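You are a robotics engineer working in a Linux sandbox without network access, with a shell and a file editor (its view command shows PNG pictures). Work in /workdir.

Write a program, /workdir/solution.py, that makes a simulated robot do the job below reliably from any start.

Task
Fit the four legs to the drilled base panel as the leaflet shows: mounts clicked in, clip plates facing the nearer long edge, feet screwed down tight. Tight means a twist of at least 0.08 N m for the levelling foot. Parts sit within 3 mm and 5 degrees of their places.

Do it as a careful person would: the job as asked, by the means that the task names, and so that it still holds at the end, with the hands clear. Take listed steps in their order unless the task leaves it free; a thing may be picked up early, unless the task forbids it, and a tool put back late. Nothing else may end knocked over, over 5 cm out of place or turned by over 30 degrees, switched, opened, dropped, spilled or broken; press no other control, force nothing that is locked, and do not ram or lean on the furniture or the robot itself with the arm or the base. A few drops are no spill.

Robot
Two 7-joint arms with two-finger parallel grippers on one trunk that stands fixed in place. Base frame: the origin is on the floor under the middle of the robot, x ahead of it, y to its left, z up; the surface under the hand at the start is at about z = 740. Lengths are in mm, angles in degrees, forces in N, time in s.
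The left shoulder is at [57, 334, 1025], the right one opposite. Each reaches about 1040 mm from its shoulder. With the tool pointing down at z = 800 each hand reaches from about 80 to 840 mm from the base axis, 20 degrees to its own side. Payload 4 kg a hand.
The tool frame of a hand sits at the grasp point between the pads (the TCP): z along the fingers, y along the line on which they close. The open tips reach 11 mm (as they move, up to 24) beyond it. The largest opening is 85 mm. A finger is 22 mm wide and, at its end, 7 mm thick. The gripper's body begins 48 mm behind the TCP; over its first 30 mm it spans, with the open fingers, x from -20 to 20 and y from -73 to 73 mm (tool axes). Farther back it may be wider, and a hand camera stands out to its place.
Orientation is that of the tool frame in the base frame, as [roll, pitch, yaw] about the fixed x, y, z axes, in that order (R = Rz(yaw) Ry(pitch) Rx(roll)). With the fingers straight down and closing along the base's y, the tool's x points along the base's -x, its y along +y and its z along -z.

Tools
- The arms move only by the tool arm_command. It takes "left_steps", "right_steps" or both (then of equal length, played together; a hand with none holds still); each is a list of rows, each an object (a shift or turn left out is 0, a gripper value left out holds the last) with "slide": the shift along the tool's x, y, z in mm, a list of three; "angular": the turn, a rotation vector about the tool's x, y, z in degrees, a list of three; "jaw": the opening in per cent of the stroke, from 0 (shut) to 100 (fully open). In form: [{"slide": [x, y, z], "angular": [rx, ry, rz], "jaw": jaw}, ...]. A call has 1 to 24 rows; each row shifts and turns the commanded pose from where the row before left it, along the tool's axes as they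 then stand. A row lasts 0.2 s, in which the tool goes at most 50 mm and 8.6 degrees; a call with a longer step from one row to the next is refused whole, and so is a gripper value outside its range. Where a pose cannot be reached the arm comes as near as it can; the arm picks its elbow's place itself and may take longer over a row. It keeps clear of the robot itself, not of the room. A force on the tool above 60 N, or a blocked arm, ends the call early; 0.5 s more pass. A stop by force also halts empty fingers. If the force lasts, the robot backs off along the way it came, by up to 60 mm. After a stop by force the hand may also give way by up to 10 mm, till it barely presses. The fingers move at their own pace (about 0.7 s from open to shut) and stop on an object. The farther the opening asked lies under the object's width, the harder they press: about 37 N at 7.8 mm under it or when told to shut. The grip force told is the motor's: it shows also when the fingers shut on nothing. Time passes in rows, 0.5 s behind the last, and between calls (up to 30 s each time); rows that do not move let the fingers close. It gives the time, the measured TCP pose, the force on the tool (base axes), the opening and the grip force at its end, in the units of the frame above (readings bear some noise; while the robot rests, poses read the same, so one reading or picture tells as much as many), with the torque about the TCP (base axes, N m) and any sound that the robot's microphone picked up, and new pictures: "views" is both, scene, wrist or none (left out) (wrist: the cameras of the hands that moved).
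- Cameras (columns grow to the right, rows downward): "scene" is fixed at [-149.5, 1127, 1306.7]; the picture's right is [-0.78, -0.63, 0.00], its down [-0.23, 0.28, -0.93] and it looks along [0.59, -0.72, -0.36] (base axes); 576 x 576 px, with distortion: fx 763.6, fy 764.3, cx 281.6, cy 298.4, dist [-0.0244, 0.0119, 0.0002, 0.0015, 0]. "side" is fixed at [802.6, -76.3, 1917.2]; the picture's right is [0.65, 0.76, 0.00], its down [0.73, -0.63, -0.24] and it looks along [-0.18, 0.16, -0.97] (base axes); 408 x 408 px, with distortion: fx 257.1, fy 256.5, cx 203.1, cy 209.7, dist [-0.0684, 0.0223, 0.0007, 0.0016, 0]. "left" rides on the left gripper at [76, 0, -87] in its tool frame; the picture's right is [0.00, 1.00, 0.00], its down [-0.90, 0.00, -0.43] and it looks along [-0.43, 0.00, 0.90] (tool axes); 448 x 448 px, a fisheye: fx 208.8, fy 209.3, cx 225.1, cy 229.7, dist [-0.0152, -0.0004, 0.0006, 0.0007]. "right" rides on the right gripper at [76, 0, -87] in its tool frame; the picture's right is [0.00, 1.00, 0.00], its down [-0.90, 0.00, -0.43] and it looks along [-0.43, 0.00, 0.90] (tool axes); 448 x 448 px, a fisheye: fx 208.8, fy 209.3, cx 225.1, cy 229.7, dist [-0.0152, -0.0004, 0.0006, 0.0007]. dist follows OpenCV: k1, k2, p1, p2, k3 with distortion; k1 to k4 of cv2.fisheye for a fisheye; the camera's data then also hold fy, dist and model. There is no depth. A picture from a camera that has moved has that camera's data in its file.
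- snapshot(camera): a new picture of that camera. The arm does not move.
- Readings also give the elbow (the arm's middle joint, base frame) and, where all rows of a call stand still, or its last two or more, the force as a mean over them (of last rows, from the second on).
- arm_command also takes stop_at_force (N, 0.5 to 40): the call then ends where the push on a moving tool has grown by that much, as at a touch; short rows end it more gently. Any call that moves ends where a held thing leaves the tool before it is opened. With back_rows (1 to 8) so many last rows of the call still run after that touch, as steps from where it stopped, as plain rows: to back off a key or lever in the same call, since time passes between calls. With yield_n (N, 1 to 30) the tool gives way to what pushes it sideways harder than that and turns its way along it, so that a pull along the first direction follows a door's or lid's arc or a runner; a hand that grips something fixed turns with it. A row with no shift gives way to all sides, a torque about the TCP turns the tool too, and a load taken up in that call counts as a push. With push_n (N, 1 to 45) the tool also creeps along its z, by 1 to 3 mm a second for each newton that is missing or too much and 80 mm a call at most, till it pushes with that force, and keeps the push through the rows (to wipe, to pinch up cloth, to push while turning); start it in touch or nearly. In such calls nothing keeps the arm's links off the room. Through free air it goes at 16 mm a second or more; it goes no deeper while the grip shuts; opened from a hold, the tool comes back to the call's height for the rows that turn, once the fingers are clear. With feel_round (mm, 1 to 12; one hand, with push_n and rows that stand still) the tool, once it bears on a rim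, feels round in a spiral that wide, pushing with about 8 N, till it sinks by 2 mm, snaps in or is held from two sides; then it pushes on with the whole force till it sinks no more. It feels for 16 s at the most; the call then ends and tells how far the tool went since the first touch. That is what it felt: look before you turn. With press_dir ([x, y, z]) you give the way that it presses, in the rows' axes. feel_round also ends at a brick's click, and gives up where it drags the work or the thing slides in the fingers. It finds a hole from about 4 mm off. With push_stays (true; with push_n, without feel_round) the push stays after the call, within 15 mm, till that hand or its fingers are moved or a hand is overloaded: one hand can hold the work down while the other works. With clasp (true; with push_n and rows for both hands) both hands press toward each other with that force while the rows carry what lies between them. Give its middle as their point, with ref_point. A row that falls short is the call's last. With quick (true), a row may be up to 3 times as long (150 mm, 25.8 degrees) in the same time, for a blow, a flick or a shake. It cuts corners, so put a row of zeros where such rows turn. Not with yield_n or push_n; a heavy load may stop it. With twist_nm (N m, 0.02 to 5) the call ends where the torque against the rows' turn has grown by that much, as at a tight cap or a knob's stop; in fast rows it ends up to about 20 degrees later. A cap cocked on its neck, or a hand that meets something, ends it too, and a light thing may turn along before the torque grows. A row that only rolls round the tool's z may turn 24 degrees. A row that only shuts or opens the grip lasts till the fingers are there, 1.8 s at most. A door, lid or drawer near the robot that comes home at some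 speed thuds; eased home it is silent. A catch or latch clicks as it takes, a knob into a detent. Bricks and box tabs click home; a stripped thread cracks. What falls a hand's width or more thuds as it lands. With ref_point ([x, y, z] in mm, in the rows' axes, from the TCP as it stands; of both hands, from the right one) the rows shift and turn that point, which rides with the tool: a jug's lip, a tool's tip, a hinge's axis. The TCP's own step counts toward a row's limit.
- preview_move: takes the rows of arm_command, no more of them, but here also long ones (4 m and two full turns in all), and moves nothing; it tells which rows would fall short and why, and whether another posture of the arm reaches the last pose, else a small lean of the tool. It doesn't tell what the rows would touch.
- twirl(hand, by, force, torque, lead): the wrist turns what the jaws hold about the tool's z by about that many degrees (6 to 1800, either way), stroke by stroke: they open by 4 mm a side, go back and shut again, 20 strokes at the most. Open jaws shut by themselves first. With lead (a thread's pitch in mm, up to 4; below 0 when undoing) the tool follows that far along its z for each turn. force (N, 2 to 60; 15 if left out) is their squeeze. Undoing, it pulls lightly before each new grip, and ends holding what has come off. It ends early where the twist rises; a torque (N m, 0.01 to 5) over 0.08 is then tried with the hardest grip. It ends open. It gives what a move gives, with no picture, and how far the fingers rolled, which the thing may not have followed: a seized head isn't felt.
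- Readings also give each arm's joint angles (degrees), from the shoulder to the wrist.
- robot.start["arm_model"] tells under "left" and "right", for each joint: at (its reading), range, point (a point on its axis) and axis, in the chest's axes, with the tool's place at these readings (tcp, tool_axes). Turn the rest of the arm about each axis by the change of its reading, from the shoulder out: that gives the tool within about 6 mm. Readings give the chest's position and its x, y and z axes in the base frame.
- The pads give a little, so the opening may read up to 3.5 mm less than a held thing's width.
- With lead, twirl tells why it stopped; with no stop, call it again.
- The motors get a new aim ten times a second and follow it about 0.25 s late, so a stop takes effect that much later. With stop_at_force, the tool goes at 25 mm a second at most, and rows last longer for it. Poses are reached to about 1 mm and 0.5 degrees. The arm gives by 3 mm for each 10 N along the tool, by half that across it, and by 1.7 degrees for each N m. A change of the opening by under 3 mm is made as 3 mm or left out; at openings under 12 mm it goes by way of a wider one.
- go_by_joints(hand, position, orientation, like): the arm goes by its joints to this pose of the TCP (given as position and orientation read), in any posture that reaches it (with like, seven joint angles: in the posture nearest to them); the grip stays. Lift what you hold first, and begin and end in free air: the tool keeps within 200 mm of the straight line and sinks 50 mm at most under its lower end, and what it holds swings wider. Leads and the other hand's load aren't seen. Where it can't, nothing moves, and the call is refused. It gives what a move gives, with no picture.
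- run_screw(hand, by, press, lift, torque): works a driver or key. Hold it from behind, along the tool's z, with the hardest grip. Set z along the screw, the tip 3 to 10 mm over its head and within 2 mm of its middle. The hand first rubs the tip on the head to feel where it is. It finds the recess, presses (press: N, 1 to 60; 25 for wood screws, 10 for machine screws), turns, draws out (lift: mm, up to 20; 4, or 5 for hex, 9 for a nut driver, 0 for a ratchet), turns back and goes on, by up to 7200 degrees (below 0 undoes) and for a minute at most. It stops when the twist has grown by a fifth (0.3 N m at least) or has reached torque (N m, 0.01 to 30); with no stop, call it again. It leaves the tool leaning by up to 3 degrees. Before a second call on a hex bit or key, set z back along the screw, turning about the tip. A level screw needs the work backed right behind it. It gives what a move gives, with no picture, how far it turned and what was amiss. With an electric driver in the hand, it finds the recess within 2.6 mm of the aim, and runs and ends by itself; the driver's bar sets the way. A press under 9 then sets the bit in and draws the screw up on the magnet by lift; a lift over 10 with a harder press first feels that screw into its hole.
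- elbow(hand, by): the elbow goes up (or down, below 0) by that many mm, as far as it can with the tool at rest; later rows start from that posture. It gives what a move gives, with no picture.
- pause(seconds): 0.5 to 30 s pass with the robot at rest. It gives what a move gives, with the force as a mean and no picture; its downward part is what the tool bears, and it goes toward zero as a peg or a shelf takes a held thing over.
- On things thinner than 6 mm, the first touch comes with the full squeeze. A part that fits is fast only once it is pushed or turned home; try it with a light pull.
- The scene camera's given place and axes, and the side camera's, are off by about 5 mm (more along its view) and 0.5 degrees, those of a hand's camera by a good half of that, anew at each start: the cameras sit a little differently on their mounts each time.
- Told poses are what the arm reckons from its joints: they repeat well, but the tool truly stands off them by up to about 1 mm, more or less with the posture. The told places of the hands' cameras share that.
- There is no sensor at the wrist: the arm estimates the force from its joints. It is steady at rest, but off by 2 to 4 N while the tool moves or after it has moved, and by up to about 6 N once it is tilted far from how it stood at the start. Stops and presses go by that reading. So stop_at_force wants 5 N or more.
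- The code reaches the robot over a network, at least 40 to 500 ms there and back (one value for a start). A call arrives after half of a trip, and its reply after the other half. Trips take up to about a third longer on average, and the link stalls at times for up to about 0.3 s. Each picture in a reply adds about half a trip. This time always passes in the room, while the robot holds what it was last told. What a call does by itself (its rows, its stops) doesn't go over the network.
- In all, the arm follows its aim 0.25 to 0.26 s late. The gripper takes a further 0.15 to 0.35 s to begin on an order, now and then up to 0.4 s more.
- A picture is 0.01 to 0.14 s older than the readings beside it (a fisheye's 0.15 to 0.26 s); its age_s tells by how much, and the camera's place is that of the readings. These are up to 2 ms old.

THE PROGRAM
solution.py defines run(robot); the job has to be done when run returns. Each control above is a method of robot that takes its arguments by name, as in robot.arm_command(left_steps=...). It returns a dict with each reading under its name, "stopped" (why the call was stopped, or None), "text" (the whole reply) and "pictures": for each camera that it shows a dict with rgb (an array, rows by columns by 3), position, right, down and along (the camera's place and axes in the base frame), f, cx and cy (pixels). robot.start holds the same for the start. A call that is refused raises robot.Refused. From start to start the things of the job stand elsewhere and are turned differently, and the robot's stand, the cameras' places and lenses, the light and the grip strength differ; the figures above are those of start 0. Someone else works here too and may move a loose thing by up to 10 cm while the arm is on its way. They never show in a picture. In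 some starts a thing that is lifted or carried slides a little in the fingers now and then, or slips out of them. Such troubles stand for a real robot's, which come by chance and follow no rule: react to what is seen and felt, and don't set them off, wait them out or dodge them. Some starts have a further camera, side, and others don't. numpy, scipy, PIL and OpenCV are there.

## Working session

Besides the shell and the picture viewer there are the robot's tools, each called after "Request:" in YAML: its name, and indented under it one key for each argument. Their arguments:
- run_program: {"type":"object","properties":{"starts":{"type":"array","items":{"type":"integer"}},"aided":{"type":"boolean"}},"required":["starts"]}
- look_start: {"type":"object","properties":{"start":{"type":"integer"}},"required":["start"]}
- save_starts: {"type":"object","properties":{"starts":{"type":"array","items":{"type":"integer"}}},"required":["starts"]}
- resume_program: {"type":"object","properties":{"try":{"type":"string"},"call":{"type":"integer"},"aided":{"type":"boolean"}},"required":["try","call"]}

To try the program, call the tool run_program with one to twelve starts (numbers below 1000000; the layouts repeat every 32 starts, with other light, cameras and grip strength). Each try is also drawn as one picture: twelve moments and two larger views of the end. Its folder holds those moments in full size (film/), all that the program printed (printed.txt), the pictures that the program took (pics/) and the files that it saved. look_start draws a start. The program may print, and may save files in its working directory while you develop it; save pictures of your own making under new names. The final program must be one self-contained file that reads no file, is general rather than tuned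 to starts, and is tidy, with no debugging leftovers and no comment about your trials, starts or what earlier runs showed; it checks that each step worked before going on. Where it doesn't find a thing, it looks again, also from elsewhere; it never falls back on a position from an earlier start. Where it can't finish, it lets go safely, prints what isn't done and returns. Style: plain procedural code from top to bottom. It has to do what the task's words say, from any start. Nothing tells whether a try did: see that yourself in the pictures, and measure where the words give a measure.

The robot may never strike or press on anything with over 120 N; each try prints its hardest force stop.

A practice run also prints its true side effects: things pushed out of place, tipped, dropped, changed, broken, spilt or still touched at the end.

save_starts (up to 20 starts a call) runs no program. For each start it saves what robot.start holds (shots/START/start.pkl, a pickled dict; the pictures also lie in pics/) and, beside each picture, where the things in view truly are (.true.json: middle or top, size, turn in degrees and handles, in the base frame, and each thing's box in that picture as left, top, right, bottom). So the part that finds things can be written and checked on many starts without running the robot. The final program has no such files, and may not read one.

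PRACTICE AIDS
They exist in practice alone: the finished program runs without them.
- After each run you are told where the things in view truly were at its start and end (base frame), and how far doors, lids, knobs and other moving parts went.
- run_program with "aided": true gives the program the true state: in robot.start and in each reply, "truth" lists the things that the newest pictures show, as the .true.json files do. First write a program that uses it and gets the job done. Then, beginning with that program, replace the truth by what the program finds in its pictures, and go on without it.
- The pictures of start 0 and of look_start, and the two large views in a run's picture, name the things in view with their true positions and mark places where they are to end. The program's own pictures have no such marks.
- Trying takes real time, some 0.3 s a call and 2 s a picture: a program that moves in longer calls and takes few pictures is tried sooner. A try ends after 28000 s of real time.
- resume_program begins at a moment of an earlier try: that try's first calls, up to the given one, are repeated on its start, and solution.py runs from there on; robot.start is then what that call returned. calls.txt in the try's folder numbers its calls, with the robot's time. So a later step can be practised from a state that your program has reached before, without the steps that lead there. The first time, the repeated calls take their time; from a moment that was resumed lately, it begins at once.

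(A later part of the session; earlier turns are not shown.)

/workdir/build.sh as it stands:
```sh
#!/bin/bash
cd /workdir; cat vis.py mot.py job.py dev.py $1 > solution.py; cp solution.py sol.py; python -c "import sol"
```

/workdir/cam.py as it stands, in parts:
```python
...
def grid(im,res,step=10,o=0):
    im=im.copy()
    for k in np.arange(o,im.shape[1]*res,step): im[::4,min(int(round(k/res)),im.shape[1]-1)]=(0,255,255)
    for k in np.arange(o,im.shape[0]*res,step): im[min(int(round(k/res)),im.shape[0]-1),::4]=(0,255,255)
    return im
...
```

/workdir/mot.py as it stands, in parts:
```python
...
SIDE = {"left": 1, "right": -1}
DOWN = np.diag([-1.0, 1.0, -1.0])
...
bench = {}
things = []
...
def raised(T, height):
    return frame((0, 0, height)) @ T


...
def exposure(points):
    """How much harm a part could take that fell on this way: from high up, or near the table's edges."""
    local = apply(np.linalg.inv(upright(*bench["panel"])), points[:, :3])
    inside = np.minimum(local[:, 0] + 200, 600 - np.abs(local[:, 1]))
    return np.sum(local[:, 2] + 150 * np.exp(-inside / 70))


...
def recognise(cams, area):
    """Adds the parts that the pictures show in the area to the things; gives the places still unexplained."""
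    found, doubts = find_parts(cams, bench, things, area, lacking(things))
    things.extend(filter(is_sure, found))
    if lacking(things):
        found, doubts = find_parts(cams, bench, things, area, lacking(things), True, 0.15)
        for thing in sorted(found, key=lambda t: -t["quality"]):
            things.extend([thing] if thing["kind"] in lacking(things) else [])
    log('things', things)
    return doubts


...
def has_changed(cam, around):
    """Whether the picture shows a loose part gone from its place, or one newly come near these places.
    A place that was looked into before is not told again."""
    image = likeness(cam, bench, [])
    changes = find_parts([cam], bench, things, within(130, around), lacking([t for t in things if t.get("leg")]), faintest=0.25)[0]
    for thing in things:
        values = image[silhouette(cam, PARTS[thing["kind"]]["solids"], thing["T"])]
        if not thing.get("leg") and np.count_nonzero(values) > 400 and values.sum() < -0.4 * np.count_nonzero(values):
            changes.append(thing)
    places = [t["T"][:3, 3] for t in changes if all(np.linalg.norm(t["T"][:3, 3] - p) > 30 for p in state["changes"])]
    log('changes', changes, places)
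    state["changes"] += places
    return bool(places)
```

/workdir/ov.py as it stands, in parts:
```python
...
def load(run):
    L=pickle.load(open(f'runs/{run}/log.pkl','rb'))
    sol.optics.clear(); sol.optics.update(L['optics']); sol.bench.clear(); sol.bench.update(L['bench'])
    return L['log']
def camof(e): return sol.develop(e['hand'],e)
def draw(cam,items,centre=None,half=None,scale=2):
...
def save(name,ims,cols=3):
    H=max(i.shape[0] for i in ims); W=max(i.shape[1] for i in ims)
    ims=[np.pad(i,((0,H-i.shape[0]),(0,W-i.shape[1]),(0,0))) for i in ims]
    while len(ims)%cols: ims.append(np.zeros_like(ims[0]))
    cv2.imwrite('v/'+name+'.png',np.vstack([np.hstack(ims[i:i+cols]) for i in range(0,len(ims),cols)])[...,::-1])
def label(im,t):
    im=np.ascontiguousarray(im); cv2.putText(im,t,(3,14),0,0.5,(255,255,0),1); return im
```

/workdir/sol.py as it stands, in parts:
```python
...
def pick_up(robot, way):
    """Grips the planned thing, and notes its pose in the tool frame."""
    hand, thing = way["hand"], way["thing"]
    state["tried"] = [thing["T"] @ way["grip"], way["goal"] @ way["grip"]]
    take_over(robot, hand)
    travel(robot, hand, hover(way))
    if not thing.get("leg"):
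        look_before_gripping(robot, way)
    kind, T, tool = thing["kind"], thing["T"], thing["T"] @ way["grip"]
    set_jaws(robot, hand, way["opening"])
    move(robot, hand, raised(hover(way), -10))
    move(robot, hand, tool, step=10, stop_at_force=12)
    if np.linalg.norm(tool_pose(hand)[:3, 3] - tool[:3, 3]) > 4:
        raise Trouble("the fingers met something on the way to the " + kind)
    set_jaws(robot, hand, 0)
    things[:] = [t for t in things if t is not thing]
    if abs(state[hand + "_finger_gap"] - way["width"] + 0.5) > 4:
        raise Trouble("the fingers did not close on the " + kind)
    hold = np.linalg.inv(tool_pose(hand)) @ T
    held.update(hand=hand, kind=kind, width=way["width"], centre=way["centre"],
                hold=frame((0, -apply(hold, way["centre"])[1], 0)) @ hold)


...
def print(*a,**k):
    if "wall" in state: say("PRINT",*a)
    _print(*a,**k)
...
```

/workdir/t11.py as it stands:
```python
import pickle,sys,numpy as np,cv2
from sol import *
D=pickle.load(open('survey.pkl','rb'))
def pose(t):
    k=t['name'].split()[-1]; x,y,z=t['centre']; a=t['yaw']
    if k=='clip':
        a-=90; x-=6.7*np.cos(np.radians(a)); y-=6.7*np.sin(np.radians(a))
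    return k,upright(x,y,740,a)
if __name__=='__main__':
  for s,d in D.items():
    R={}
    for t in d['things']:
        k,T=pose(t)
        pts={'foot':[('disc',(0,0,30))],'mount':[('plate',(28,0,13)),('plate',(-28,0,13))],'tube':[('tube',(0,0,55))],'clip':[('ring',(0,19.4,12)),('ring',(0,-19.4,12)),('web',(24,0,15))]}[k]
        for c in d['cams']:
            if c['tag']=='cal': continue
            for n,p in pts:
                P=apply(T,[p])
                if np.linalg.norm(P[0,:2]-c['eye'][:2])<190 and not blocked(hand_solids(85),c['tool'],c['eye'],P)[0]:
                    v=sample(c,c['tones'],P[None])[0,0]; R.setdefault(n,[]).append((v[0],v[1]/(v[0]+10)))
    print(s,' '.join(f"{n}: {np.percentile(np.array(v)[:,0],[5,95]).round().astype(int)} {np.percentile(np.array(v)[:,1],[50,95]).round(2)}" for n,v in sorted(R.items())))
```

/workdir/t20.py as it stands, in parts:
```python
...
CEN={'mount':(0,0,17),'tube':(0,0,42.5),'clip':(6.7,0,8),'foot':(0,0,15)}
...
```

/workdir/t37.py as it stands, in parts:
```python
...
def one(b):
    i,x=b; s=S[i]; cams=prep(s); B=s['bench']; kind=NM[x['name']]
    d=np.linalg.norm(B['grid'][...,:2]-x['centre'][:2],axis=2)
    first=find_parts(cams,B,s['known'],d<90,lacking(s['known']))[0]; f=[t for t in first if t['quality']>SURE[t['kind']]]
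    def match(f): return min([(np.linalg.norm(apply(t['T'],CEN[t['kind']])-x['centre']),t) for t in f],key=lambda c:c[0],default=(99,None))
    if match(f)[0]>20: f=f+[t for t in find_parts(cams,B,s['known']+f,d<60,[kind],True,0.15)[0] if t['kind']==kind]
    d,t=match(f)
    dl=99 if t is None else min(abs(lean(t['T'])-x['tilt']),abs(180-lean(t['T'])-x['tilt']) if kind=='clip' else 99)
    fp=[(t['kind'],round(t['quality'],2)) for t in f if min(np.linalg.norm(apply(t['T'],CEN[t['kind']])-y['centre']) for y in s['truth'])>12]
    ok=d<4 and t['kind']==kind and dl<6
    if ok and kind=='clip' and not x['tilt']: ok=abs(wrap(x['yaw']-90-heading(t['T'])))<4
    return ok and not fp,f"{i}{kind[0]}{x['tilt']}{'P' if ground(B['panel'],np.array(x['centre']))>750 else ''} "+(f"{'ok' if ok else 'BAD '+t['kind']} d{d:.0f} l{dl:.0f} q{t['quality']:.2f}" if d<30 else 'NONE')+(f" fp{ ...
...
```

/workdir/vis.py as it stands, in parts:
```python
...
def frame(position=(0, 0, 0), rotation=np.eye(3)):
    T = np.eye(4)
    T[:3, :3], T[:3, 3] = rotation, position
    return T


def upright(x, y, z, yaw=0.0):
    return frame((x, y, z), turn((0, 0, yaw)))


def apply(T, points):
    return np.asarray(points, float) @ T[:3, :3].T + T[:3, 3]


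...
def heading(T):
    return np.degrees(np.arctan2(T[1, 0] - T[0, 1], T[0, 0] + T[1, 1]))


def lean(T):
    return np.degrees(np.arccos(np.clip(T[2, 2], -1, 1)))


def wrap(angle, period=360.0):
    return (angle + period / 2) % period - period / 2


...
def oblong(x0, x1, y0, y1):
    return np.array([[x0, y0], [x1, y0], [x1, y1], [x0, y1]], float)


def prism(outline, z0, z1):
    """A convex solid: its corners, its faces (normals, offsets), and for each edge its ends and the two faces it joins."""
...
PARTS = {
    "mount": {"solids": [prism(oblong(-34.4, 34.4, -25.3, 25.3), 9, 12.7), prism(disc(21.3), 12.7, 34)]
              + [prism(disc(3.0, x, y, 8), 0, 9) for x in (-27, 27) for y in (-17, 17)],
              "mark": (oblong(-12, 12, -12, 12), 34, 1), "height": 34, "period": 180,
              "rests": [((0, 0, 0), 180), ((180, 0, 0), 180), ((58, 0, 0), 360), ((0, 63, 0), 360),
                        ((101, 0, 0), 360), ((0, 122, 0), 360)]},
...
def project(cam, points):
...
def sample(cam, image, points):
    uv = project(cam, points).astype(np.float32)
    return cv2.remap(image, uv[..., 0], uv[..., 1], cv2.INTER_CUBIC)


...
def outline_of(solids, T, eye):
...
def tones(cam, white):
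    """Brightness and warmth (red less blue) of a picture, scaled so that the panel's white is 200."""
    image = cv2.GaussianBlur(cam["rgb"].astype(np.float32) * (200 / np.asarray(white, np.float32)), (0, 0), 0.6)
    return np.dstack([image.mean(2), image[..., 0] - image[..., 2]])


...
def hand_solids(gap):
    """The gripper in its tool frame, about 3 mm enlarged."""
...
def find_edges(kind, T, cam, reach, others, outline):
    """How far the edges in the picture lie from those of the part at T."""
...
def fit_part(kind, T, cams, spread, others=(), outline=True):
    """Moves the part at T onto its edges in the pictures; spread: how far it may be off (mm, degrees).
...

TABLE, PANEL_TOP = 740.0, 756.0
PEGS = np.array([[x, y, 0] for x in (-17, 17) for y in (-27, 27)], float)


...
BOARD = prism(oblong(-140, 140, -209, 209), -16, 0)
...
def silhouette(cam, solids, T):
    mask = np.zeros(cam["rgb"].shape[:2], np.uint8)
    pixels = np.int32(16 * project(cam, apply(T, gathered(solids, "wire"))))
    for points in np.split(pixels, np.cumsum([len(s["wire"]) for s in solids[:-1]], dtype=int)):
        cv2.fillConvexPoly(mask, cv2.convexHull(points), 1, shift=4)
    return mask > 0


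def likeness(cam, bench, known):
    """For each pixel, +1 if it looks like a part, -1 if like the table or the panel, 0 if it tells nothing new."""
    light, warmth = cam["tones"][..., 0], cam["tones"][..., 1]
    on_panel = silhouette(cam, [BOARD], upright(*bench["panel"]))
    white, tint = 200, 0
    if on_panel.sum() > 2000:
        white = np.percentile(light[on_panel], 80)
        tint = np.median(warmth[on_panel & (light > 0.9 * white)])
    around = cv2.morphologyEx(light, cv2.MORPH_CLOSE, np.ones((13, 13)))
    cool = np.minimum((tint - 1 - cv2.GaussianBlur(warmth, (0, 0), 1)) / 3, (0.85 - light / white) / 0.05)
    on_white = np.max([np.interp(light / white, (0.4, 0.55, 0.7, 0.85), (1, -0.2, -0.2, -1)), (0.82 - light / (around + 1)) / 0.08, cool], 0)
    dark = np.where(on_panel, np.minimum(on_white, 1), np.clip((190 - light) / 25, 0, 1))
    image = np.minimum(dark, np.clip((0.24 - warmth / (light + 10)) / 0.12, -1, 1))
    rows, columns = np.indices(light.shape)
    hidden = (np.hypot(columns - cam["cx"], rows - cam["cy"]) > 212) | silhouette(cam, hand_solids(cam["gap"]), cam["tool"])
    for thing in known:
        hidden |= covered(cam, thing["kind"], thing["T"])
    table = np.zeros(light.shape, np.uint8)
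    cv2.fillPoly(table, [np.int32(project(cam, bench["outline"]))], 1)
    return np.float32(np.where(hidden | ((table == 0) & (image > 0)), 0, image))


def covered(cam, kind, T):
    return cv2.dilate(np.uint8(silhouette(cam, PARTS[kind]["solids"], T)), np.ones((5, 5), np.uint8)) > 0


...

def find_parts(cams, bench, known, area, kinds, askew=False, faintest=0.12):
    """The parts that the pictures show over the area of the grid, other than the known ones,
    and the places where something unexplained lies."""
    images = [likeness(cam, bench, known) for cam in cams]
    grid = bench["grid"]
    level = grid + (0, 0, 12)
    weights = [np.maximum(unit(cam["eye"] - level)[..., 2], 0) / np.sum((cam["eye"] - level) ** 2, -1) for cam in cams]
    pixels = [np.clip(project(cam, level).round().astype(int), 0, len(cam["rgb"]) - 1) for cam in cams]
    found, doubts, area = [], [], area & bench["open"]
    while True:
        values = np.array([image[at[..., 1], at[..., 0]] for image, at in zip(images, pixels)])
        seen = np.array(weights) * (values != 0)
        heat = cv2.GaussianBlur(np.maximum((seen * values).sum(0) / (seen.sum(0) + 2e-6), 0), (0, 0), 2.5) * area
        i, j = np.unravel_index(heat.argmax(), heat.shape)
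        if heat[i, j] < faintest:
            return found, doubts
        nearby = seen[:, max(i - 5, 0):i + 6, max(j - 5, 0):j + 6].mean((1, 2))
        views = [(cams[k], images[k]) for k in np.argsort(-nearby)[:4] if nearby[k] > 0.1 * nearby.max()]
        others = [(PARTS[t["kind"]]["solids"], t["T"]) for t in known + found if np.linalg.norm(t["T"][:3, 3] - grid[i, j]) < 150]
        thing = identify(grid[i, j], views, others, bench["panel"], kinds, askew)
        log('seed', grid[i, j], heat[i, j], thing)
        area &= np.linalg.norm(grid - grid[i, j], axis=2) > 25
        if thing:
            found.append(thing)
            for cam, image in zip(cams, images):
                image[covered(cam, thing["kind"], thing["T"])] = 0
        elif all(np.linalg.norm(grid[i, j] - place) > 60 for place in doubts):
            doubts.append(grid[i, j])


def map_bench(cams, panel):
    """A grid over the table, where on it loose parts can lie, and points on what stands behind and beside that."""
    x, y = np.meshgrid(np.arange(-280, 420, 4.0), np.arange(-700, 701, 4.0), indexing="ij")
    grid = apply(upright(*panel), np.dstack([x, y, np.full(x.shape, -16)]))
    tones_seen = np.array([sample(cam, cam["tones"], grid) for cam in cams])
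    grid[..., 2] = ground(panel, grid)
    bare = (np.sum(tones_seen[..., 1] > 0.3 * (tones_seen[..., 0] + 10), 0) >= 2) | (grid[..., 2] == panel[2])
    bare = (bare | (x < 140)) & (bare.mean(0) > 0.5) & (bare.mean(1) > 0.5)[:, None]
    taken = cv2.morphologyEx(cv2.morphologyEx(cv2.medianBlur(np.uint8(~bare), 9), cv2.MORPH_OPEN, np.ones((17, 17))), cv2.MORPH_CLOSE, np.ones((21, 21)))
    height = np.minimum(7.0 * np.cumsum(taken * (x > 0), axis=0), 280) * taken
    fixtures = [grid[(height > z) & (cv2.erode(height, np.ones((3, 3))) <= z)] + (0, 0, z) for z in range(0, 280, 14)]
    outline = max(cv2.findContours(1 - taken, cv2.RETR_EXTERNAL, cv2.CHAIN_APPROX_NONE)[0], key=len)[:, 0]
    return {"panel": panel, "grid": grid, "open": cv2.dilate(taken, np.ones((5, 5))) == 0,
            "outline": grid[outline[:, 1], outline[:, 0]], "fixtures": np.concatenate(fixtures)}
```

```bash
cd /workdir && python - <<'E'
s=open('vis.py').read()
old=s[s.index("def likeness("):s.index("def covered(")]
new='''def likeness(cam, bench, known):
    """For each pixel, +1 if it looks like a part, -1 if like the table or the panel, 0 if it tells nothing new."""
    light, warmth = cam["tones"][..., 0], cam["tones"][..., 1]
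    rows, columns = np.indices(light.shape)
    hidden = (np.hypot(columns - cam["cx"], rows - cam["cy"]) > 212) | silhouette(cam, hand_solids(cam["gap"]), cam["tool"])
    for thing in known:
        hidden |= covered(cam, thing["kind"], thing["T"])
    on_table = cv2.fillPoly(np.zeros(light.shape, np.uint8), [np.int32(project(cam, bench["outline"]))], 1) > 0
    on_panel = silhouette(cam, [BOARD], upright(*bench["panel"]))
    white, tint = 200, 0
    if on_panel.sum() > 2000:
        white = np.percentile(light[on_panel], 80)
        tint = np.median(warmth[on_panel & (light > 0.9 * white)])
    dim = np.interp(light / white, (0.4, 0.55, 0.7, 0.85), (1, -0.2, -0.2, -1))
    thin = (0.82 - light / (cv2.morphologyEx(light, cv2.MORPH_CLOSE, np.ones((13, 13))) + 1)) / 0.08
    cool = np.minimum((tint - 1 - cv2.GaussianBlur(warmth, (0, 0), 1)) / 3, (0.85 - light / white) / 0.05)
    dark = np.where(on_panel, np.max([dim, thin, cool], 0), np.maximum(190 - light, 0) / 25)
    brown = warmth / (light + 10)
    wood = np.median(np.r_[brown[on_table & ~hidden & (brown > 0.3)], 0.5])
    image = np.clip(np.minimum(dark, (wood - 0.25 - brown) / 0.1), -1, 1)
    return np.float32(np.where(hidden | (~on_table & (image > 0)), 0, image))


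'''
s=s.replace(old,new)
s=s.replace("np.arange(-280, 420, 4.0), np.arange(-700, 701, 4.0)","np.arange(-TABLE_FRONT, 420, 4.0), np.arange(-TABLE_SIDE, TABLE_SIDE + 1, 4.0)")
s=s.replace('''    bare = (np.sum(tones_seen[..., 1] > 0.3 * (tones_seen[..., 0] + 10), 0) >= 2) | (grid[..., 2] == panel[2])
    bare = (bare | (x < 140)) & (bare.mean(0) > 0.5) & (bare.mean(1) > 0.5)[:, None]
''','''    bare = (np.sum(tones_seen[..., 1] > 0.3 * (tones_seen[..., 0] + 10), 0) >= 2) | (x < 140)
''')
s=s.replace('''TABLE, PANEL_TOP = 740.0, 756.0
''','''TABLE, PANEL_TOP = 740.0, 756.0
TABLE_FRONT, TABLE_SIDE = 200, 600  # from the panel's middle to the table's edges
''')
s=s.replace('''np.cumsum(taken * (x > 0), axis=0)''','''np.cumsum(taken, axis=0, dtype=int)''')
s=s.replace('''and points on what stands behind and beside that."""''','''and points on what stands behind that."""''')
open('vis.py','w').write(s)
s=open('mot.py').read()
s=s.replace("local[:, 0] + 200, 600 - np.abs(local[:, 1])","local[:, 0] + TABLE_FRONT, TABLE_SIDE - np.abs(local[:, 1])")
open('mot.py','w').write(s)
E
./build.sh; cat > t48.py <<'E'
# regression on first surveys
from ov import *
from t11 import pose
from multiprocessing import Pool
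import time
X=pickle.load(open('first.pkl','rb')); sol.log=lambda *a:None
def one(n):
    d=X[n]; t0=time.time(); cams=[dict(c,tones=tones(c,c['white'])) for c in d['cams']]
    sol.bench.update(map_bench(cams,d['panel'])); sol.things.clear()
    doubts=recognise(cams,sol.bench['open']); o=[]; Q={}
    for k,T in map(pose,d['truth']):
        e,t=min(((np.linalg.norm(T[:2,3]-t['T'][:2,3]),t) for t in sol.things),key=lambda x:x[0])
        dy=abs(wrap(heading(T)-heading(t['T']),PARTS[k]['period'])) if k!='foot' else 0
        Q.setdefault(k,[]).append(t['quality'])
        if e>3 or t['kind']!=k or dy>4 or lean(t['T'])>3: o.append(f"{k[0]}{T[:2,3].round().astype(int).tolist()} e{e:.0f} y{dy:.0f} l{lean(t['T']):.0f} {t['kind'][0]} q{t['quality']:.2f}")
    return f"{n[-7:]} n{len(sol.things)} d{len(doubts)} q"+'/'.join(f"{100*min(Q[k]):.0f}" for k in PARTS)+f" {time.time()-t0:.0f}s "+' '.join(o)
if __name__=='__main__':
    with Pool(2) as p: print('\n'.join(p.map(one,[n for n in X if len(sys.argv)<2 or any(a in n for a in sys.argv[1:])],1)))
E
OMP_NUM_THREADS=1 timeout 570 python t48.py | paste - - 
```

```text
old1 n16 d5 q87/90/97/74 18s 	old13 n16 d0 q90/91/98/72 13s t[458, 626] e3 y1 l0 t q0.93 c[490, -258] e3 y0 l0 c q0.84 t[664, -334] e2 y4 l0 t q0.99
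old5 n16 d8 q92/82/97/75 22s t[783, 265] e2 y6 l0 t q0.90	old7 n16 d4 q84/84/95/74 16s 
old0 n16 d2 q86/82/95/72 16s 	old12 n16 d5 q89/87/95/75 22s 
old16 n16 d3 q86/93/89/73 18s 	old17 n16 d1 q86/75/97/64 17s 
old18 n16 d0 q93/89/98/80 12s t[752, 438] e2 y5 l0 t q0.96	old19 n16 d1 q84/82/98/80 15s t[700, 355] e1 y7 l0 t q0.87 t[628, -430] e1 y33 l0 t q0.82
old2 n16 d4 q85/88/96/72 16s 	old23 n16 d6 q87/82/97/75 24s 
old27 n16 d5 q84/85/91/69 23s 	old31 n16 d6 q90/90/97/68 21s 
_start2 n16 d6 q84/87/96/69 21s t[790, -269] e0 y5 l0 t q0.88	_start3 n16 d2 q84/91/98/76 14s 
_start4 n16 d4 q83/86/96/73 17s 	_start6 n16 d2 q88/80/96/72 17s t[644, 441] e1 y39 l0 t q0.80
_start7 n16 d2 q83/87/93/68 16s 	_start8 n15 d6 q84/85/92/71 32s t[715, -309] e111 y10 l0 f q0.99
_start9 n16 d1 q92/79/96/68 16s 	_start0 n16 d2 q85/82/95/73 14s t[746, 508] e0 y5 l0 t q0.89
_start1 n16 d2 q85/88/97/79 13s t[719, -244] e1 y11 l0 t q0.88	start10 n16 d3 q87/84/96/74 15s t[458, -485] e1 y43 l0 t q0.84
start11 n15 d4 q85/84/95/75 24s t[643, 383] e85 y20 l0 f q0.95	start12 n16 d3 q85/89/96/76 20s 
start17 n16 d3 q86/76/98/62 23s 	start19 n16 d2 q87/91/98/84 15s 
start29 n16 d8 q74/89/94/64 65s 	
```

```bash
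cd /workdir && cat > t49.py <<'E'
from t48 import *
sol.log=lambda w,*a: w=='seed' and print(a[0].round()[:2].astype(int),round(float(a[1]),2),a[2] and (a[2]['kind'][0],round(a[2]['quality'],2),round(float(a[2]['share']),2)),end='; ')
for n in sys.argv[1:]: print(one(n))
E
OMP_NUM_THREADS=1 python t49.py 012_start11 011_start8 012_start29
```

```text
[ 565 -279] 0.95 ('m', 0.93, 0.74); [ 457 -251] 0.92 ('m', 0.91, 0.77); [761 345] 0.89 ('m', 0.89, 0.7); [ 865 -295] 0.87 ('f', 0.99, 0.71); [ 661 -367] 0.86 ('f', 1.0, 0.74); [885 309] 0.86 ('f', 0.95, 0.66); [465 513] 0.84 ('m', 0.85, 0.83); [561 401] 0.76 ('f', 0.95, 0.58); [ 557 -379] 0.52 ('c', 0.85, 0.57); [457 281] 0.51 ('c', 0.75, 0.62); [437 385] 0.5 ('c', 0.78, 0.63); [ 441 -383] 0.49 ('c', 0.77, 0.62); [ 741 -343] 0.44 ('t', 0.93, 0.46); [ 681 -291] 0.41 ('t', 0.96, 0.6); [681 297] 0.31 ('t', 0.84, 0.4); [ 845 -203] 0.26 None; [ 625 -575] 0.21 None; [641 385] 0.18 None; [ 873 -203] 0.18 None; [ 653 -575] 0.16 None; [781 201] 0.16 None; [ 945 -199] 0.14 None; [ 901 -203] 0.13 None; [ 845 -203] 0.26 None; [ 625 -575] 0.21 None; [641 385] 0.18 None; [ 873 -203] 0.18 None; [ 653 -575] 0.17 None; [781 201] 0.16 None; start11 n15 d4 q85/84/95/75 23s t[643, 383] e85 y20 l0 f q0.95
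[ 558 -201] 0.95 ('m', 0.86, 0.82); [469 347] 0.94 ('m', 0.89, 0.82); [ 466 -189] 0.93 ('m', 0.84, 0.77); [637 375] 0.89 ('f', 0.98, 0.76); [613 591] 0.87 ('m', 0.95, 0.73); [737 579] 0.86 ('f', 0.98, 0.68); [ 814 -253] 0.86 ('f', 0.99, 0.66); [ 602 -385] 0.8 ('f', 0.92, 0.66); [ 650 -213] 0.62 ('c', 0.74, 0.81); [ 738 -173] 0.61 ('t', 0.85, 0.73); [561 355] 0.59 ('t', 0.91, 0.74); [561 487] 0.52 ('c', 0.81, 0.71); [481 467] 0.52 ('c', 0.82, 0.62); [ 486 -369] 0.52 ('c', 0.71, 0.67); [729 411] 0.48 ('t', 0.96, 0.58); [ 710 -309] 0.28 None; [865 307] 0.24 None; [ 638 -525] 0.22 None; [ 682 -525] 0.2 None; [ 786 -101] 0.19 None; [ 958 -137] 0.17 None; [ 862 -129] 0.16 None; [837 307] 0.16 None; [ 894 -133] 0.15 None; [ 610 -525] 0.14 None; [786 -73] 0.14 None; [ 818 -125] 0.13 None; [ 710 -309] 0.28 None; [865 307] 0.24 None; [ 638 -525] 0.22 None; [ 682 -525] 0.2 None; [ 786 -101] 0.19 None; [ 958 -137] 0.17 None; [ 862 -129] 0.16 None; [837 307] 0.16 None; [ 894 -133] 0.15 None; _start8 n15 d6 q84/85/92/71 31s t[715, -309] e111 y10 l0 f q0.99
[ 557 -259] 0.88 ('m', 0.83, 0.74); [ 725 -239] 0.87 ('m', 0.74, 0.73); [ 738 -439] 0.86 ('f', 0.96, 0.76); [864 329] 0.86 ('f', 0.94, 0.65); [ 861 -299] 0.85 ('f', 0.98, 0.7); [544 305] 0.84 ('m', 0.88, 0.63); [848 437] 0.84 ('f', 0.98, 0.67); [468 292] 0.82 ('m', 0.9, 0.62); [ 558 -507] 0.67 ('t', 0.89, 0.45); [644 433] 0.63 ('c', 0.68, 0.76); [636 325] 0.52 ('t', 0.9, 0.57); [ 493 -316] 0.51 ('c', 0.64, 0.59); [ 658 -395] 0.48 ('t', 0.96, 0.64); [ 466 -412] 0.47 ('c', 0.69, 0.6); [484 452] 0.44 ('c', 0.79, 0.65); [720 369] 0.31 ('t', 0.94, 0.46); [ 809 -199] 0.22 None; [ 789 -175] 0.22 None; [812 229] 0.21 None; [ 905 -207] 0.21 None; [ 837 -203] 0.2 None; [456 196] 0.19 None; [920 229] 0.19 None; [ 650 -575] 0.17 None; [ 678 -575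] 0.17 None; [948 229] 0.16 None; [ 877 -207] 0.16 None; [797 109] 0.15 None; [504 625] 0.15 None; [892 233] 0.14 None; [793   9] 0.14 None; [ 789 -147] 0.14 None; [840 233] 0.14 None; [796 209] 0.14 None; [ 969 -207] 0.13 None; [ 622 -575] 0.13 None; [600 625] 0.12 None; [ 725 -239] 0.87 ('m', 0.74, 0.73); [ 809 -199] 0.22 None; [ 789 -175] 0.22 None; [812 229] 0.21 None; [ 905 -207] 0.21 None; [ 837 -203] 0.2 None; [456 196] 0.2 None; [920 229] 0.19 None; [ 650 -575] 0.17 None; [ 678 -575] 0.17 None; [948 229] 0.17 None; [ 877 -207] 0.16 None; [797 109] 0.15 None; [504 625] 0.15 None; start29 n16 d8 q74/89/94/64 64s 
```

```bash
cd /workdir && cat > t50.py <<'E'
from ov import *
from t11 import pose
X=pickle.load(open('first.pkl','rb'))
rr,cc=np.indices((448,448))
cands={'ratio':lambda w,l,W,R:(R-0.25-w/(l+10))/0.1,'warm.42':lambda w,l,W,R:(0.42-w/W)/0.13,'warm.5':lambda w,l,W,R:(0.5-w/W)/0.13,'mean':lambda w,l,W,R:((0.48-w/W)/0.13+(R-0.22-w/(l+10))/0.1)/2,'max':lambda w,l,W,R:np.maximum((0.42-w/W)/0.13,(R-0.25-w/(l+10))/0.1)}
res={k:[] for k in cands}
for n,d in list(X.items())[10:]:
    acc={k:{} for k in cands}
    for c in d['cams']:
        h=c['hand']; tn=tones(c,c['white']); l,w=tn[...,0],tn[...,1]; r=w/(l+10)
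        hand=silhouette(c,hand_solids(85),c['tool'])|(np.hypot(rr-c['cy'],cc-c['cx'])>205); allp=np.zeros((448,448),bool); M={}
        for k,T in map(pose,d['truth']):
            m=silhouette(c,PARTS[k]['solids'],T); allp|=m
            if np.linalg.norm(T[:3,3]-c['eye'])<420: M[k]=M.get(k,False)|((cv2.erode(np.uint8(m),np.ones((3,3)))>0)&~hand)
        tb=silhouette(c,[prism(oblong(-190,250,250*SIDE[h]+(0 if h=='left' else -330),250*SIDE[h]+(330 if h=='left' else 0)),-17,-16)],upright(*d['panel']))&~hand&~(cv2.dilate(np.uint8(allp),np.ones((3,3)))>0)
        if tb.sum()<3000: continue
        M['table']=tb; M['near']=tb&(cv2.dilate(np.uint8(allp),np.ones((11,11)))>0)
        W,R=np.median(w[tb]),np.median(r[tb])
        for k,f in cands.items():
            im=np.clip(f(w,l,W,R),-1,1)
            for p,m in M.items(): acc[k].setdefault(p,[]).append(im[m])
    for k in cands: res[k].append([np.concatenate(acc[k][p]).mean() for p in('mount','tube','clip','foot','table','near')])
for k,v in res.items(): print(k,'mean',np.mean(v,0),'min',np.min(v,0)[:4],'max',np.max(v,0)[4:])
E
OMP_NUM_THREADS=1 python t50.py
```

```text
ratio mean [ 0.91  0.72  0.91  0.9  -0.99 -0.99] min [0.78 0.37 0.79 0.84] max [-0.97 -0.98]
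warm.42 mean [ 0.99  0.95  0.97  0.98 -0.98 -0.93] min [0.96 0.89 0.87 0.94] max [-0.96 -0.89]
warm.5 mean [ 1.    0.98  0.99  0.99 -0.97 -0.87] min [0.98 0.95 0.96 0.97] max [-0.94 -0.81]
mean mean [ 0.99  0.93  0.98  0.97 -0.99 -0.97] min [0.96 0.87 0.95 0.94] max [-0.96 -0.95]
max mean [ 0.99  0.95  0.98  0.98 -0.98 -0.93] min [0.96 0.89 0.96 0.94] max [-0.95 -0.89]
```

```bash
cd /workdir && python - <<'E'
s=open('vis.py').read()
old=s[s.index("    brown = warmth / (light + 10)"):s.index("    return np.float32(np.where(hidden")]
new='''    wood = np.median(np.r_[warmth[on_table & ~hidden & (warmth > 0.3 * light + 3)], 60])
    image = np.clip(np.minimum(dark, (0.42 - warmth / wood) / 0.13), -1, 1)
'''
s=s.replace(old,new)
s=s.replace("kinds, askew=False, faintest=0.12):","kinds, askew=False):").replace("heat[i, j] < faintest","heat[i, j] < 0.22")
s=s.replace('''    outline = max(cv2.findContours(1 - taken, cv2.RETR_EXTERNAL, cv2.CHAIN_APPROX_NONE)[0], key=len)[:, 0]
    return {"panel": panel, "grid": grid, "open": cv2.dilate(taken, np.ones((5, 5))) == 0,
            "outline": grid[outline[:, 1], outline[:, 0]], "fixtures": np.concatenate(fixtures)}''','''    free = cv2.erode(1 - taken, np.ones((3, 3)), borderValue=0)
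    outline = max(cv2.findContours(free, cv2.RETR_EXTERNAL, cv2.CHAIN_APPROX_NONE)[0], key=len)[:, 0]
    return {"panel": panel, "grid": grid, "open": cv2.erode(free, np.ones((5, 5))) > 0,
            "outline": grid[outline[:, 1], outline[:, 0]], "fixtures": np.concatenate(fixtures)}''')
open('vis.py','w').write(s)
s=open('mot.py').read()
s=s.replace("True, 0.15)","True)").replace(", faintest=0.25)",")")
open('mot.py','w').write(s)
s=open('t37.py').read()
s=s.replace("[kind],True,0.15)","[kind],True)")
open('t37.py','w').write(s)
E
./build.sh; OMP_NUM_THREADS=1 timeout 570 python t48.py | paste - - 
```

```text
old1 n16 d0 q87/90/97/74 14s 	old13 n16 d0 q91/91/98/68 15s t[458, 626] e3 y1 l0 t q0.93
old5 n16 d0 q92/82/97/75 14s t[783, 265] e2 y6 l0 t q0.90	old7 n16 d0 q85/84/95/74 14s 
old0 n16 d0 q86/82/95/72 13s 	old12 n16 d0 q89/87/95/75 14s 
old16 n16 d0 q86/92/89/73 13s 	old17 n16 d0 q86/65/97/78 14s t[686, 321] e1 y35 l0 t q0.65
old18 n16 d0 q93/89/98/80 13s t[752, 438] e2 y5 l0 t q0.96	old19 n16 d0 q84/82/98/80 12s t[628, -430] e1 y24 l0 t q0.82
old2 n16 d0 q84/88/97/72 12s 	old23 n16 d0 q86/82/97/74 13s 
old27 n16 d0 q84/86/92/69 13s 	old31 n16 d0 q90/90/97/68 14s 
_start2 n16 d0 q84/87/96/69 13s 	_start3 n16 d0 q84/91/98/75 13s 
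_start4 n16 d0 q83/75/96/72 14s t[552, -448] e1 y23 l0 t q0.75	_start6 n16 d0 q88/87/96/78 14s 
_start7 n16 d0 q83/87/94/67 13s 	_start8 n16 d0 q85/77/92/70 14s t[715, -309] e1 y5 l0 t q0.87
_start9 n16 d0 q92/79/96/68 13s 	_start0 n16 d0 q85/81/95/70 14s 
_start1 n16 d0 q85/82/97/79 13s t[774, 447] e1 y43 l0 t q0.85 t[463, -433] e0 y20 l0 t q0.82	start10 n16 d0 q84/85/95/74 14s 
start11 n16 d0 q84/84/94/75 15s 	start12 n16 d0 q85/88/96/76 15s 
start17 n16 d0 q86/75/98/71 14s 	start19 n16 d0 q87/89/98/84 13s 
start29 n16 d0 q82/89/94/65 13s 	
```

```bash
cd /workdir && cat > t51.py <<'E'
from ov import *
H=[h for h in pickle.load(open('holds.pkl','rb')) if h['kind']=='tube']
ims=[]
for h in H[::4][:8]:
    T=h['cam']['tool']@h['hold']; T=T@upright(0,0,0,wrap(h['yaw']-heading(T),90))
    im=draw(h['cam'],[],apply(T,(0,0,45)),50,3); ims.append(label((255*(im/255.)**0.7).astype(np.uint8),f"{h['s']} {h['i']} {wrap(h['yaw']-heading(h['cam']['tool']@frame(rotation=DOWN)),90):.0f}"))
save('a',ims,4)
E
OMP_NUM_THREADS=1 python t51.py
```

```text
(no output)
```

View /workdir/v/a.png

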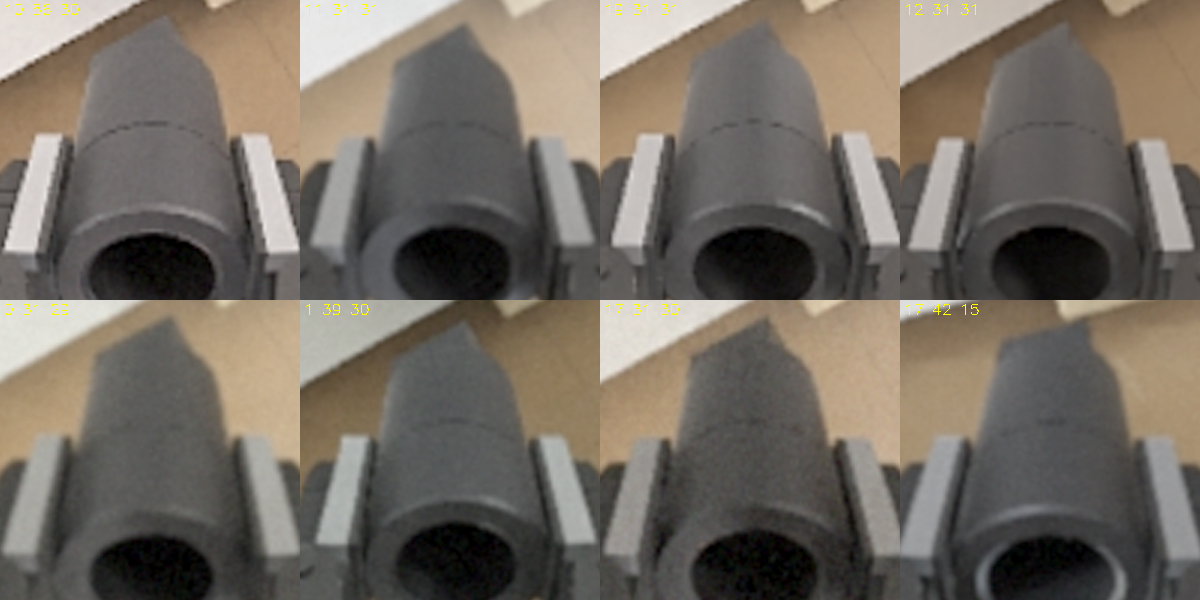

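```bash
cd /workdir && cat > t52.py <<'E'
from ov import *
from t20 import CEN
H=[h for h in pickle.load(open('holds.pkl','rb')) if h['kind']=='tube' and h['tag']=='aim']
acc={}
for h in H:
    T=h['cam']['tool']@h['hold']; T=T@upright(0,0,0,wrap(h['yaw']-heading(T),90)); cam=h['cam']
    p,ac,off,seen,found,sc=find_edges('tube',T,cam,2.5,[],True)
    q=apply(np.linalg.inv(T),p); t=apply(np.linalg.inv(cam['tool']),p); r=np.hypot(q[:,0],q[:,1])
    for name,m in dict(bottom=q[:,2]<0.1,corner=(q[:,2]>0.1)&(q[:,2]<19.9),rimlow=abs(q[:,2]-20)<0.1,sideL=(q[:,2]>20.1)&(q[:,2]<83)&(t[:,1]<0),sideR=(q[:,2]>20.1)&(q[:,2]<83)&(t[:,1]>0),top=q[:,2]>84.9,mouthN=(r<12)&(q[:,2]>80)&(t[:,0]>4),mouthF=(r<12)&(q[:,2]>80)&(t[:,0]<-4),mouthS=(r<12)&(q[:,2]>80)&(abs(t[:,0])<4)).items():
        g=m&(found>0.3); acc.setdefault(name,[]).append((m.sum(),g.sum(),np.median(off[g]) if g.any() else np.nan))
for k,v in acc.items(): v=np.array(v); print(k,v[:,:2].mean(0).round(),np.nanmean(v[:,2]).round(2),np.nanstd(v[:,2]).round(2))
E
OMP_NUM_THREADS=1 python t52.py 2>/dev/null
```

```text
bottom [22. 20.] -0.34 0.45
corner [11. 11.] 0.74 0.59
rimlow [11. 11.] -0.24 0.17
sideL [7. 7.] -0.33 0.36
sideR [7. 7.] 0.04 0.24
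top [9. 8.] -0.15 0.5
mouthN [12. 12.] -0.29 0.23
mouthF [8. 8.] 1.15 0.86
mouthS [5. 5.] 0.21 0.45
```

```bash
cd /workdir && cat > t53.py <<'E'
from ov import *
from t20 import CEN
from multiprocessing import Pool
H=[h for h in pickle.load(open('holds.pkl','rb')) if h['s']!=29 or h['i']<74]
def est(h,spread,up):
    kind,cam=h['kind'],h['cam']; T=raised(cam['tool']@h['hold'],up)
    others=[(PARTS[t['kind']]['solids'],t['T']) for t in h['things'] if np.linalg.norm(t['T'][:2,3]-T[:2,3])<220]
    fits=[fit_part(kind,raised(T,-d)@upright(0,0,0,a),[cam],spread,others) for d in(0,4,8,12,16) for a in((0,-30,30) if kind=='tube' else (0,))]
    k=int(np.argmax([q-0.02*(i>=len(fits)//5) for i,(_,q) in enumerate(fits)])); F,q=fits[k]
    e=cam['tool'][:3,:3].T@(apply(F,CEN[kind])-h['true'])
    dy=wrap(heading(F)+(90 if kind=='clip' else 0)-h['yaw'],PARTS[kind]['period']) if kind!='foot' else 0
    return np.r_[e,dy,abs(lean(F)-h['tilt']),q]
def job(a): return np.array([est(h,*a) for h in H])
if __name__=='__main__':
    V=eval(sys.argv[1])
    with Pool(2) as p: R=p.map(job,V,1)
    P=np.array([np.r_[-h['d'],0,0,0] for h in H])
    for v,r in zip(['prior']+V,[P]+R):
        print(v)
        for k in PARTS:
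            x=r[[h['kind']==k for h in H]]; print('  ',k[0],len(x),'mean',x.mean(0)[:4].round(1),'sd',x.std(0)[:4].round(1),'max',np.abs(x).max(0)[:5].round(1),'qmin',x[:,5].min().round(2))
E
OMP_NUM_THREADS=1 timeout 570 python t53.py "[((1,1,3,.4,.4,10),0),((1,1,3,.4,.4,10),6),((.5,.5,3,.2,.2,10),0),((.5,.5,3,.2,.2,10),6)]"
```

```text
prior
   m 30 mean [ 0.2  0.  -0.3  0. ] sd [0.5 0.3 1.5 0. ] max [1.1 0.7 6.9 0.  0. ] qmin 0.0
   t 29 mean [-0.  -0.1 -0.2  0. ] sd [0.5 0.3 0.5 0. ] max [1.1 0.8 1.2 0.  0. ] qmin 0.0
   f 6 mean [ 0.2  0.  -0.7  0. ] sd [0.3 0.4 0.4 0. ] max [0.7 0.6 1.2 0.  0. ] qmin 0.0
   c 22 mean [ 0.  -0.1 -0.3  0. ] sd [0.6 0.3 0.6 0. ] max [1.  0.7 1.8 0.  0. ] qmin 0.0
((1, 1, 3, 0.4, 0.4, 10), 0)
   m 30 mean [-0.6  0.3  0.5  0.1] sd [0.6 0.4 0.7 0.3] max [1.9 1.1 1.9 0.8 0.5] qmin 0.73
   t 29 mean [-0.6  0.1  0.1 -0.7] sd [0.6 0.4 0.9 2.3] max [2.3 0.9 2.4 6.7 0.7] qmin 0.62
   f 6 mean [-0.3  0.3 -0.7  0. ] sd [0.3 0.3 0.5 0. ] max [0.8 0.7 1.2 0.  0.4] qmin 0.96
   c 22 mean [0.1 0.2 0.1 0.6] sd [0.4 0.5 0.7 1.9] max [0.8 1.5 1.6 8.9 0.6] qmin 0.6
((1, 1, 3, 0.4, 0.4, 10), 6)
   m 30 mean [-0.4  0.3  0.2  0. ] sd [0.5 0.4 0.7 0.3] max [2.  1.1 1.6 0.8 0.5] qmin 0.85
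   t 29 mean [-0.1  0.1 -0.7  0.2] sd [0.7 0.4 1.1 4. ] max [ 1.4  0.9  3.1 18.1  0.7] qmin 0.64
   f 6 mean [-0.   0.2 -1.1  0. ] sd [0.3 0.3 0.5 0. ] max [0.6 0.7 1.7 0.  0.4] qmin 0.97
   c 22 mean [ 0.3  0.2 -0.2  0.5] sd [0.6 0.5 0.9 1.9] max [1.2 1.4 2.1 8.9 0.7] qmin 0.59
((0.5, 0.5, 3, 0.2, 0.2, 10), 0)
   m 30 mean [-0.3  0.3  0.1  0. ] sd [0.4 0.4 0.8 0.3] max [1.2 1.1 1.7 0.7 0.4] qmin 0.69
   t 29 mean [-0.2  0.1 -0.3 -1. ] sd [0.5 0.4 0.7 7.7] max [ 1.2  0.9  2.6 37.1  0.6] qmin 0.61
   f 6 mean [-0.1  0.2 -1.   0. ] sd [0.3 0.3 0.5 0. ] max [0.6 0.7 1.6 0.  0.5] qmin 0.96
   c 22 mean [0.1 0.2 0.2 0.6] sd [0.4 0.5 0.9 1.9] max [0.9 1.5 2.  8.9 0.4] qmin 0.6
((0.5, 0.5, 3, 0.2, 0.2, 10), 6)
   m 30 mean [-0.2  0.3 -0.1  0. ] sd [0.4 0.4 0.8 0.3] max [1.2 1.1 1.9 0.7 0.4] qmin 0.79
   t 29 mean [-0.1  0.1 -0.6  0.4] sd [0.6 0.3 0.8 3.8] max [ 1.5  0.9  2.5 17.5  0.6] qmin 0.6
   f 6 mean [ 0.1  0.2 -1.3  0. ] sd [0.4 0.3 0.5 0. ] max [0.8 0.7 1.9 0.  0.5] qmin 0.97
   c 22 mean [ 0.2  0.2 -0.1  0.5] sd [0.4 0.5 0.9 1.9] max [1.  1.5 2.3 8.9 0.4] qmin 0.6
```

```bash
cd /workdir && cat > t54.py <<'E'
from ov import *
from t20 import CEN
NM={'leg mount':'mount','leg tube':'tube','kickboard clip':'clip','levelling foot':'foot'}
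out=[]
for s in (10,11,19,12,0,1,17,29):
    L=load(f'012_start{s}')
    for i,e in enumerate(L):
        if e['tag']=='pick' and e['truth']:
            k,T0,T1,q=e['info']; c=apply(T1,CEN[k]); tr=[t for t in e['truth'] if NM.get(t['name'])==k]
            if not tr: continue
            t=min(tr,key=lambda t:np.linalg.norm(c-t['centre'])); cam=camof(e); cam.pop('truth')
            out.append(dict(s=s,i=i,cam=cam,kind=k,T0=T0,T=T1,q=q,true=np.array(t['centre']),tilt=t['tilt'],yaw=t['yaw'],things=e['things']))
pickle.dump(out,open('picks.pkl','wb'))
E
OMP_NUM_THREADS=1 python t54.py; cat > t55.py <<'E'
from ov import *
H=[h for h in pickle.load(open('holds.pkl','rb')) if h['kind']=='tube']
P=[h for h in pickle.load(open('picks.pkl','rb')) if h['kind']=='tube' and not h['tilt'] and np.linalg.norm(h['true'][:2]-h['T'][:2,3])<5]
for h in H: h['T']=h['cam']['tool']@h['hold']
def spigot(cam,T,top=19,w=1.0,sh=1.5,sub=0.0):
    yaws=np.arange(-45,45,1.0); sc=[]
    for yaw in yaws:
        Q=T@upright(0,0,0,yaw); p,a,seen=outline_of(PARTS['tube']['solids'],Q,cam['eye']); k=(p-T[:3,3])@T[:3,2]<top
        off=np.arange(-sh-w,sh+w+0.01,0.25); n=int(2*w/0.25)
        pr=sample(cam,cam['tones'],p[k,None]+off[:,None]*a[k,None])@(1,1.5); r=pr[:,n:]-pr[:,:-n]
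        m=np.average(r,0,seen[k]); sc.append((m-sub*np.sqrt(np.average((r-m)**2,0,seen[k]))).max())
    return yaws[np.argmax(sc)]
def rep(name,f):
    o=[]
    for D in (H,P):
        e=np.array([wrap(heading(h['T'])+f(h)-h['yaw'],90) for h in D]); o.append(f"n{len(e)} mean{e.mean():.1f} med|{np.median(abs(e)):.1f} >3:{(abs(e)>3).sum()} max{np.sort(abs(e))[-3:].round()}")
    print(name,' | '.join(o),flush=True)
if __name__=='__main__':
    rep('none',lambda h:0)
    for a in [(19,1,1.5,0),(0.1,1,1.5,0),(25,1,1.5,0),(19,.5,1.5,0),(19,1,1.5,.5),(0.1,.5,2,.5),(25,.5,1,.5)]: rep(a,lambda h:spigot(h['cam'],h['T'],*a))
E
OMP_NUM_THREADS=1 timeout 570 python t55.py
```

```text
none n34 mean0.6 med|1.1 >3:3 max[ 6.  8. 21.] | n34 mean1.1 med|0.8 >3:3 max[ 3.  7. 22.]
(19, 1, 1.5, 0) n34 mean2.8 med|1.0 >3:11 max[24. 32. 39.] | n34 mean1.9 med|0.9 >3:5 max[ 7.  8. 43.]Traceback (most recent call last):
  File "/workdir/t55.py", line 20, in <module>
    for a in [(19,1,1.5,0),(0.1,1,1.5,0),(25,1,1.5,0),(19,.5,1.5,0),(19,1,1.5,.5),(0.1,.5,2,.5),(25,.5,1,.5)]: rep(a,lambda h:spigot(h['cam'],h['T'],*a))
                                                                                                               ~~~^^^^^^^^^^^^^^^^^^^^^^^^^^^^^^^^^^^^^^^
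  File "/workdir/t55.py", line 16, in rep
    e=np.array([wrap(heading(h['T'])+f(h)-h['yaw'],90) for h in D]); o.append(f"n{len(e)} mean{e.mean():.1f} med|{np.median(abs(e)):.1f} >3:{(abs(e)>3).sum()} max{np.sort(abs(e))[-3:].round()}")
                                     ~^^^
  File "/workdir/t55.py", line 20, in <lambda>
    for a in [(19,1,1.5,0),(0.1,1,1.5,0),(25,1,1.5,0),(19,.5,1.5,0),(19,1,1.5,.5),(0.1,.5,2,.5),(25,.5,1,.5)]: rep(a,lambda h:spigot(h['cam'],h['T'],*a))
                                                                                                                              ~~~~~~^^^^^^^^^^^^^^^^^^^^
  File "/workdir/t55.py", line 10, in spigot
    pr=sample(cam,cam['tones'],p[k,None]+off[:,None]*a[k,None])@(1,1.5); r=pr[:,n:]-pr[:,:-n]
       ~~~~~~^^^^^^^^^^^^^^^^^^^^^^^^^^^^^^^^^^^^^^^^^^^^^^^^^^
  File "/workdir/sol.py", line 120, in sample
    return cv2.remap(image, uv[..., 0], uv[..., 1], cv2.INTER_CUBIC)
           ~~~~~~~~~^^^^^^^^^^^^^^^^^^^^^^^^^^^^^^^^^^^^^^^^^^^^^^^^
cv2.error: OpenCV(4.12.0) /io/opencv/modules/imgproc/src/imgwarp.cpp:1703: error: (-215:Assertion failed) !_map1.empty() in function 'remap'
```

```bash
cd /workdir && awk '/step mount near right 0/{p=1} p{print; n++} n>60{exit}' runs/012_start10/trace.txt | grep -v "seed\|  at \|push_n" | sed -e "s/'//g" -e 's/stop_at_force/saf/' -e 's/ \[\]$//' -e 's/, /,/g' -e 's/  */ /g' | cut -c1-200 | head -24; grep -h "changes" runs/012_start{0,1,10,11,12,17,19}/trace.txt | sed -e "s/'//g" -e 's/, /,/g' | cut -c1-220 | head -20
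```

```text
 163.6 step mount near right 0
 163.6 plan direct 10.9 right mount [556.5,-268.4,739.5] y6.5 t[-0.0,-0.0] w 43 pitch 0 open 63 pick [ 557. -268. 777. -174. 0. -0. 0.] goal [ 517. -131. 784. -270. 0. 0. 0.] lean 0
 167.4 #24 pick mount [556.5,-268.4,739.5] y6.5 t[-0.0,-0.0] -> [556.5,-268.0,739.5] y6.5 t[-0.0,-0.0] 0.95
 174.8 r {saf: 12} [557.2,-267.8,776.8] [179.9,0.0,6.6] F [-1.6,0.4,0.8] gap 62.7 q4 93.8 q7 -22.9
 176.8 PRINT near right leg,mount: the fingers did not close on the mount
 176.8 step mount near right 1
 187.3 #25 check
 187.3 seen mount [3.6,3.2,-7.0] y-0.1 t[0.1,-0.3] 0.11
 217.4 things 15 [(m,516,332),(f,650,327),(m,824,313),(f,774,492),(t,570,501),(t,750,339),(c,686,450),(c,494,454),(m,599,-354),(f,708,-443),(f,856,-379),(c,468,-406),(c,448,-239),(t,642,-290)]
 256.1 things 16 [(m,516,332),(f,650,327),(m,824,313),(f,774,492),(t,570,501),(t,750,339),(c,686,450),(c,494,454),(m,599,-354),(f,708,-443),(f,856,-379),(c,468,-406),(c,448,-239),(t,642,-290),(t,457,-
 256.1 plan direct 11.0 right mount [599.8,-354.1,739.6] y1.2 t[-0.0,-0.0] w 43 pitch 0 open 63 pick [ 600. -354. 777. -269. 0. -0. 0.] goal [ 517. -131. 784. -0. 0. 0. 0.] lean 0
 261.2 #35 pick mount [599.8,-354.1,739.6] y1.2 t[-0.0,-0.0] -> [599.8,-353.4,739.6] y1.0 t[-0.0,0.0] 0.94
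 261.2 changes [(tube,[457.5,-485.5,739.5] y27.3 t[0.0,0.0],0.84,True)] 1
 261.2 PRINT near right leg,mount: things are not where they were
 261.2 step mount near right 2
 270.4 #36 check
 270.4 seen mount [3.4,2.5,-9.4] y0.1 t[-0.0,-0.1] 0.11
 301.2 things 15 [(m,516,332),(f,650,327),(m,824,313),(f,774,492),(t,570,501),(t,750,339),(c,686,450),(c,494,454),(f,856,-379),(m,599,-354),(f,707,-443),(c,448,-239),(c,468,-406),(t,642,-290)]
 339.8 things 16 [(m,516,332),(f,650,327),(m,824,313),(f,774,492),(t,570,501),(t,750,339),(c,686,450),(c,494,454),(f,856,-379),(m,599,-354),(f,707,-443),(c,448,-239),(c,468,-406),(t,642,-290),(t,457,-
 339.8 plan direct 12.6 right mount [599.5,-354.4,739.6] y1.2 t[0.0,0.0] w 43 pitch 0 open 63 pick [ 600. -354. 777. -134. -0. 0. 0.] goal [ 517. -131. 784. -45. 0. 0. 0.] lean 0
 348.8 #46 pick mount [599.5,-354.4,739.6] y1.2 t[0.0,0.0] -> [600.0,-353.3,739.5] y1.1 t[-0.0,-0.0] 0.93
 356.2 r {saf: 12} [600.5,-352.4,776.9] [180.0,0.1,46.2] F [-0.9,1.7,-0.4] gap 63.4 q4 84.1 q7 11.5
 358.1 carry 13 rows z [49,49,65,65,65,65,65]
 362.3 #47 aim
 145.6 changes [(tube,[462.9,-432.8,739.7] y63.8 t[-0.0,-0.0],0.9,True)] 1
 261.2 changes [(tube,[457.5,-485.5,739.5] y27.3 t[0.0,0.0],0.84,True)] 1
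```

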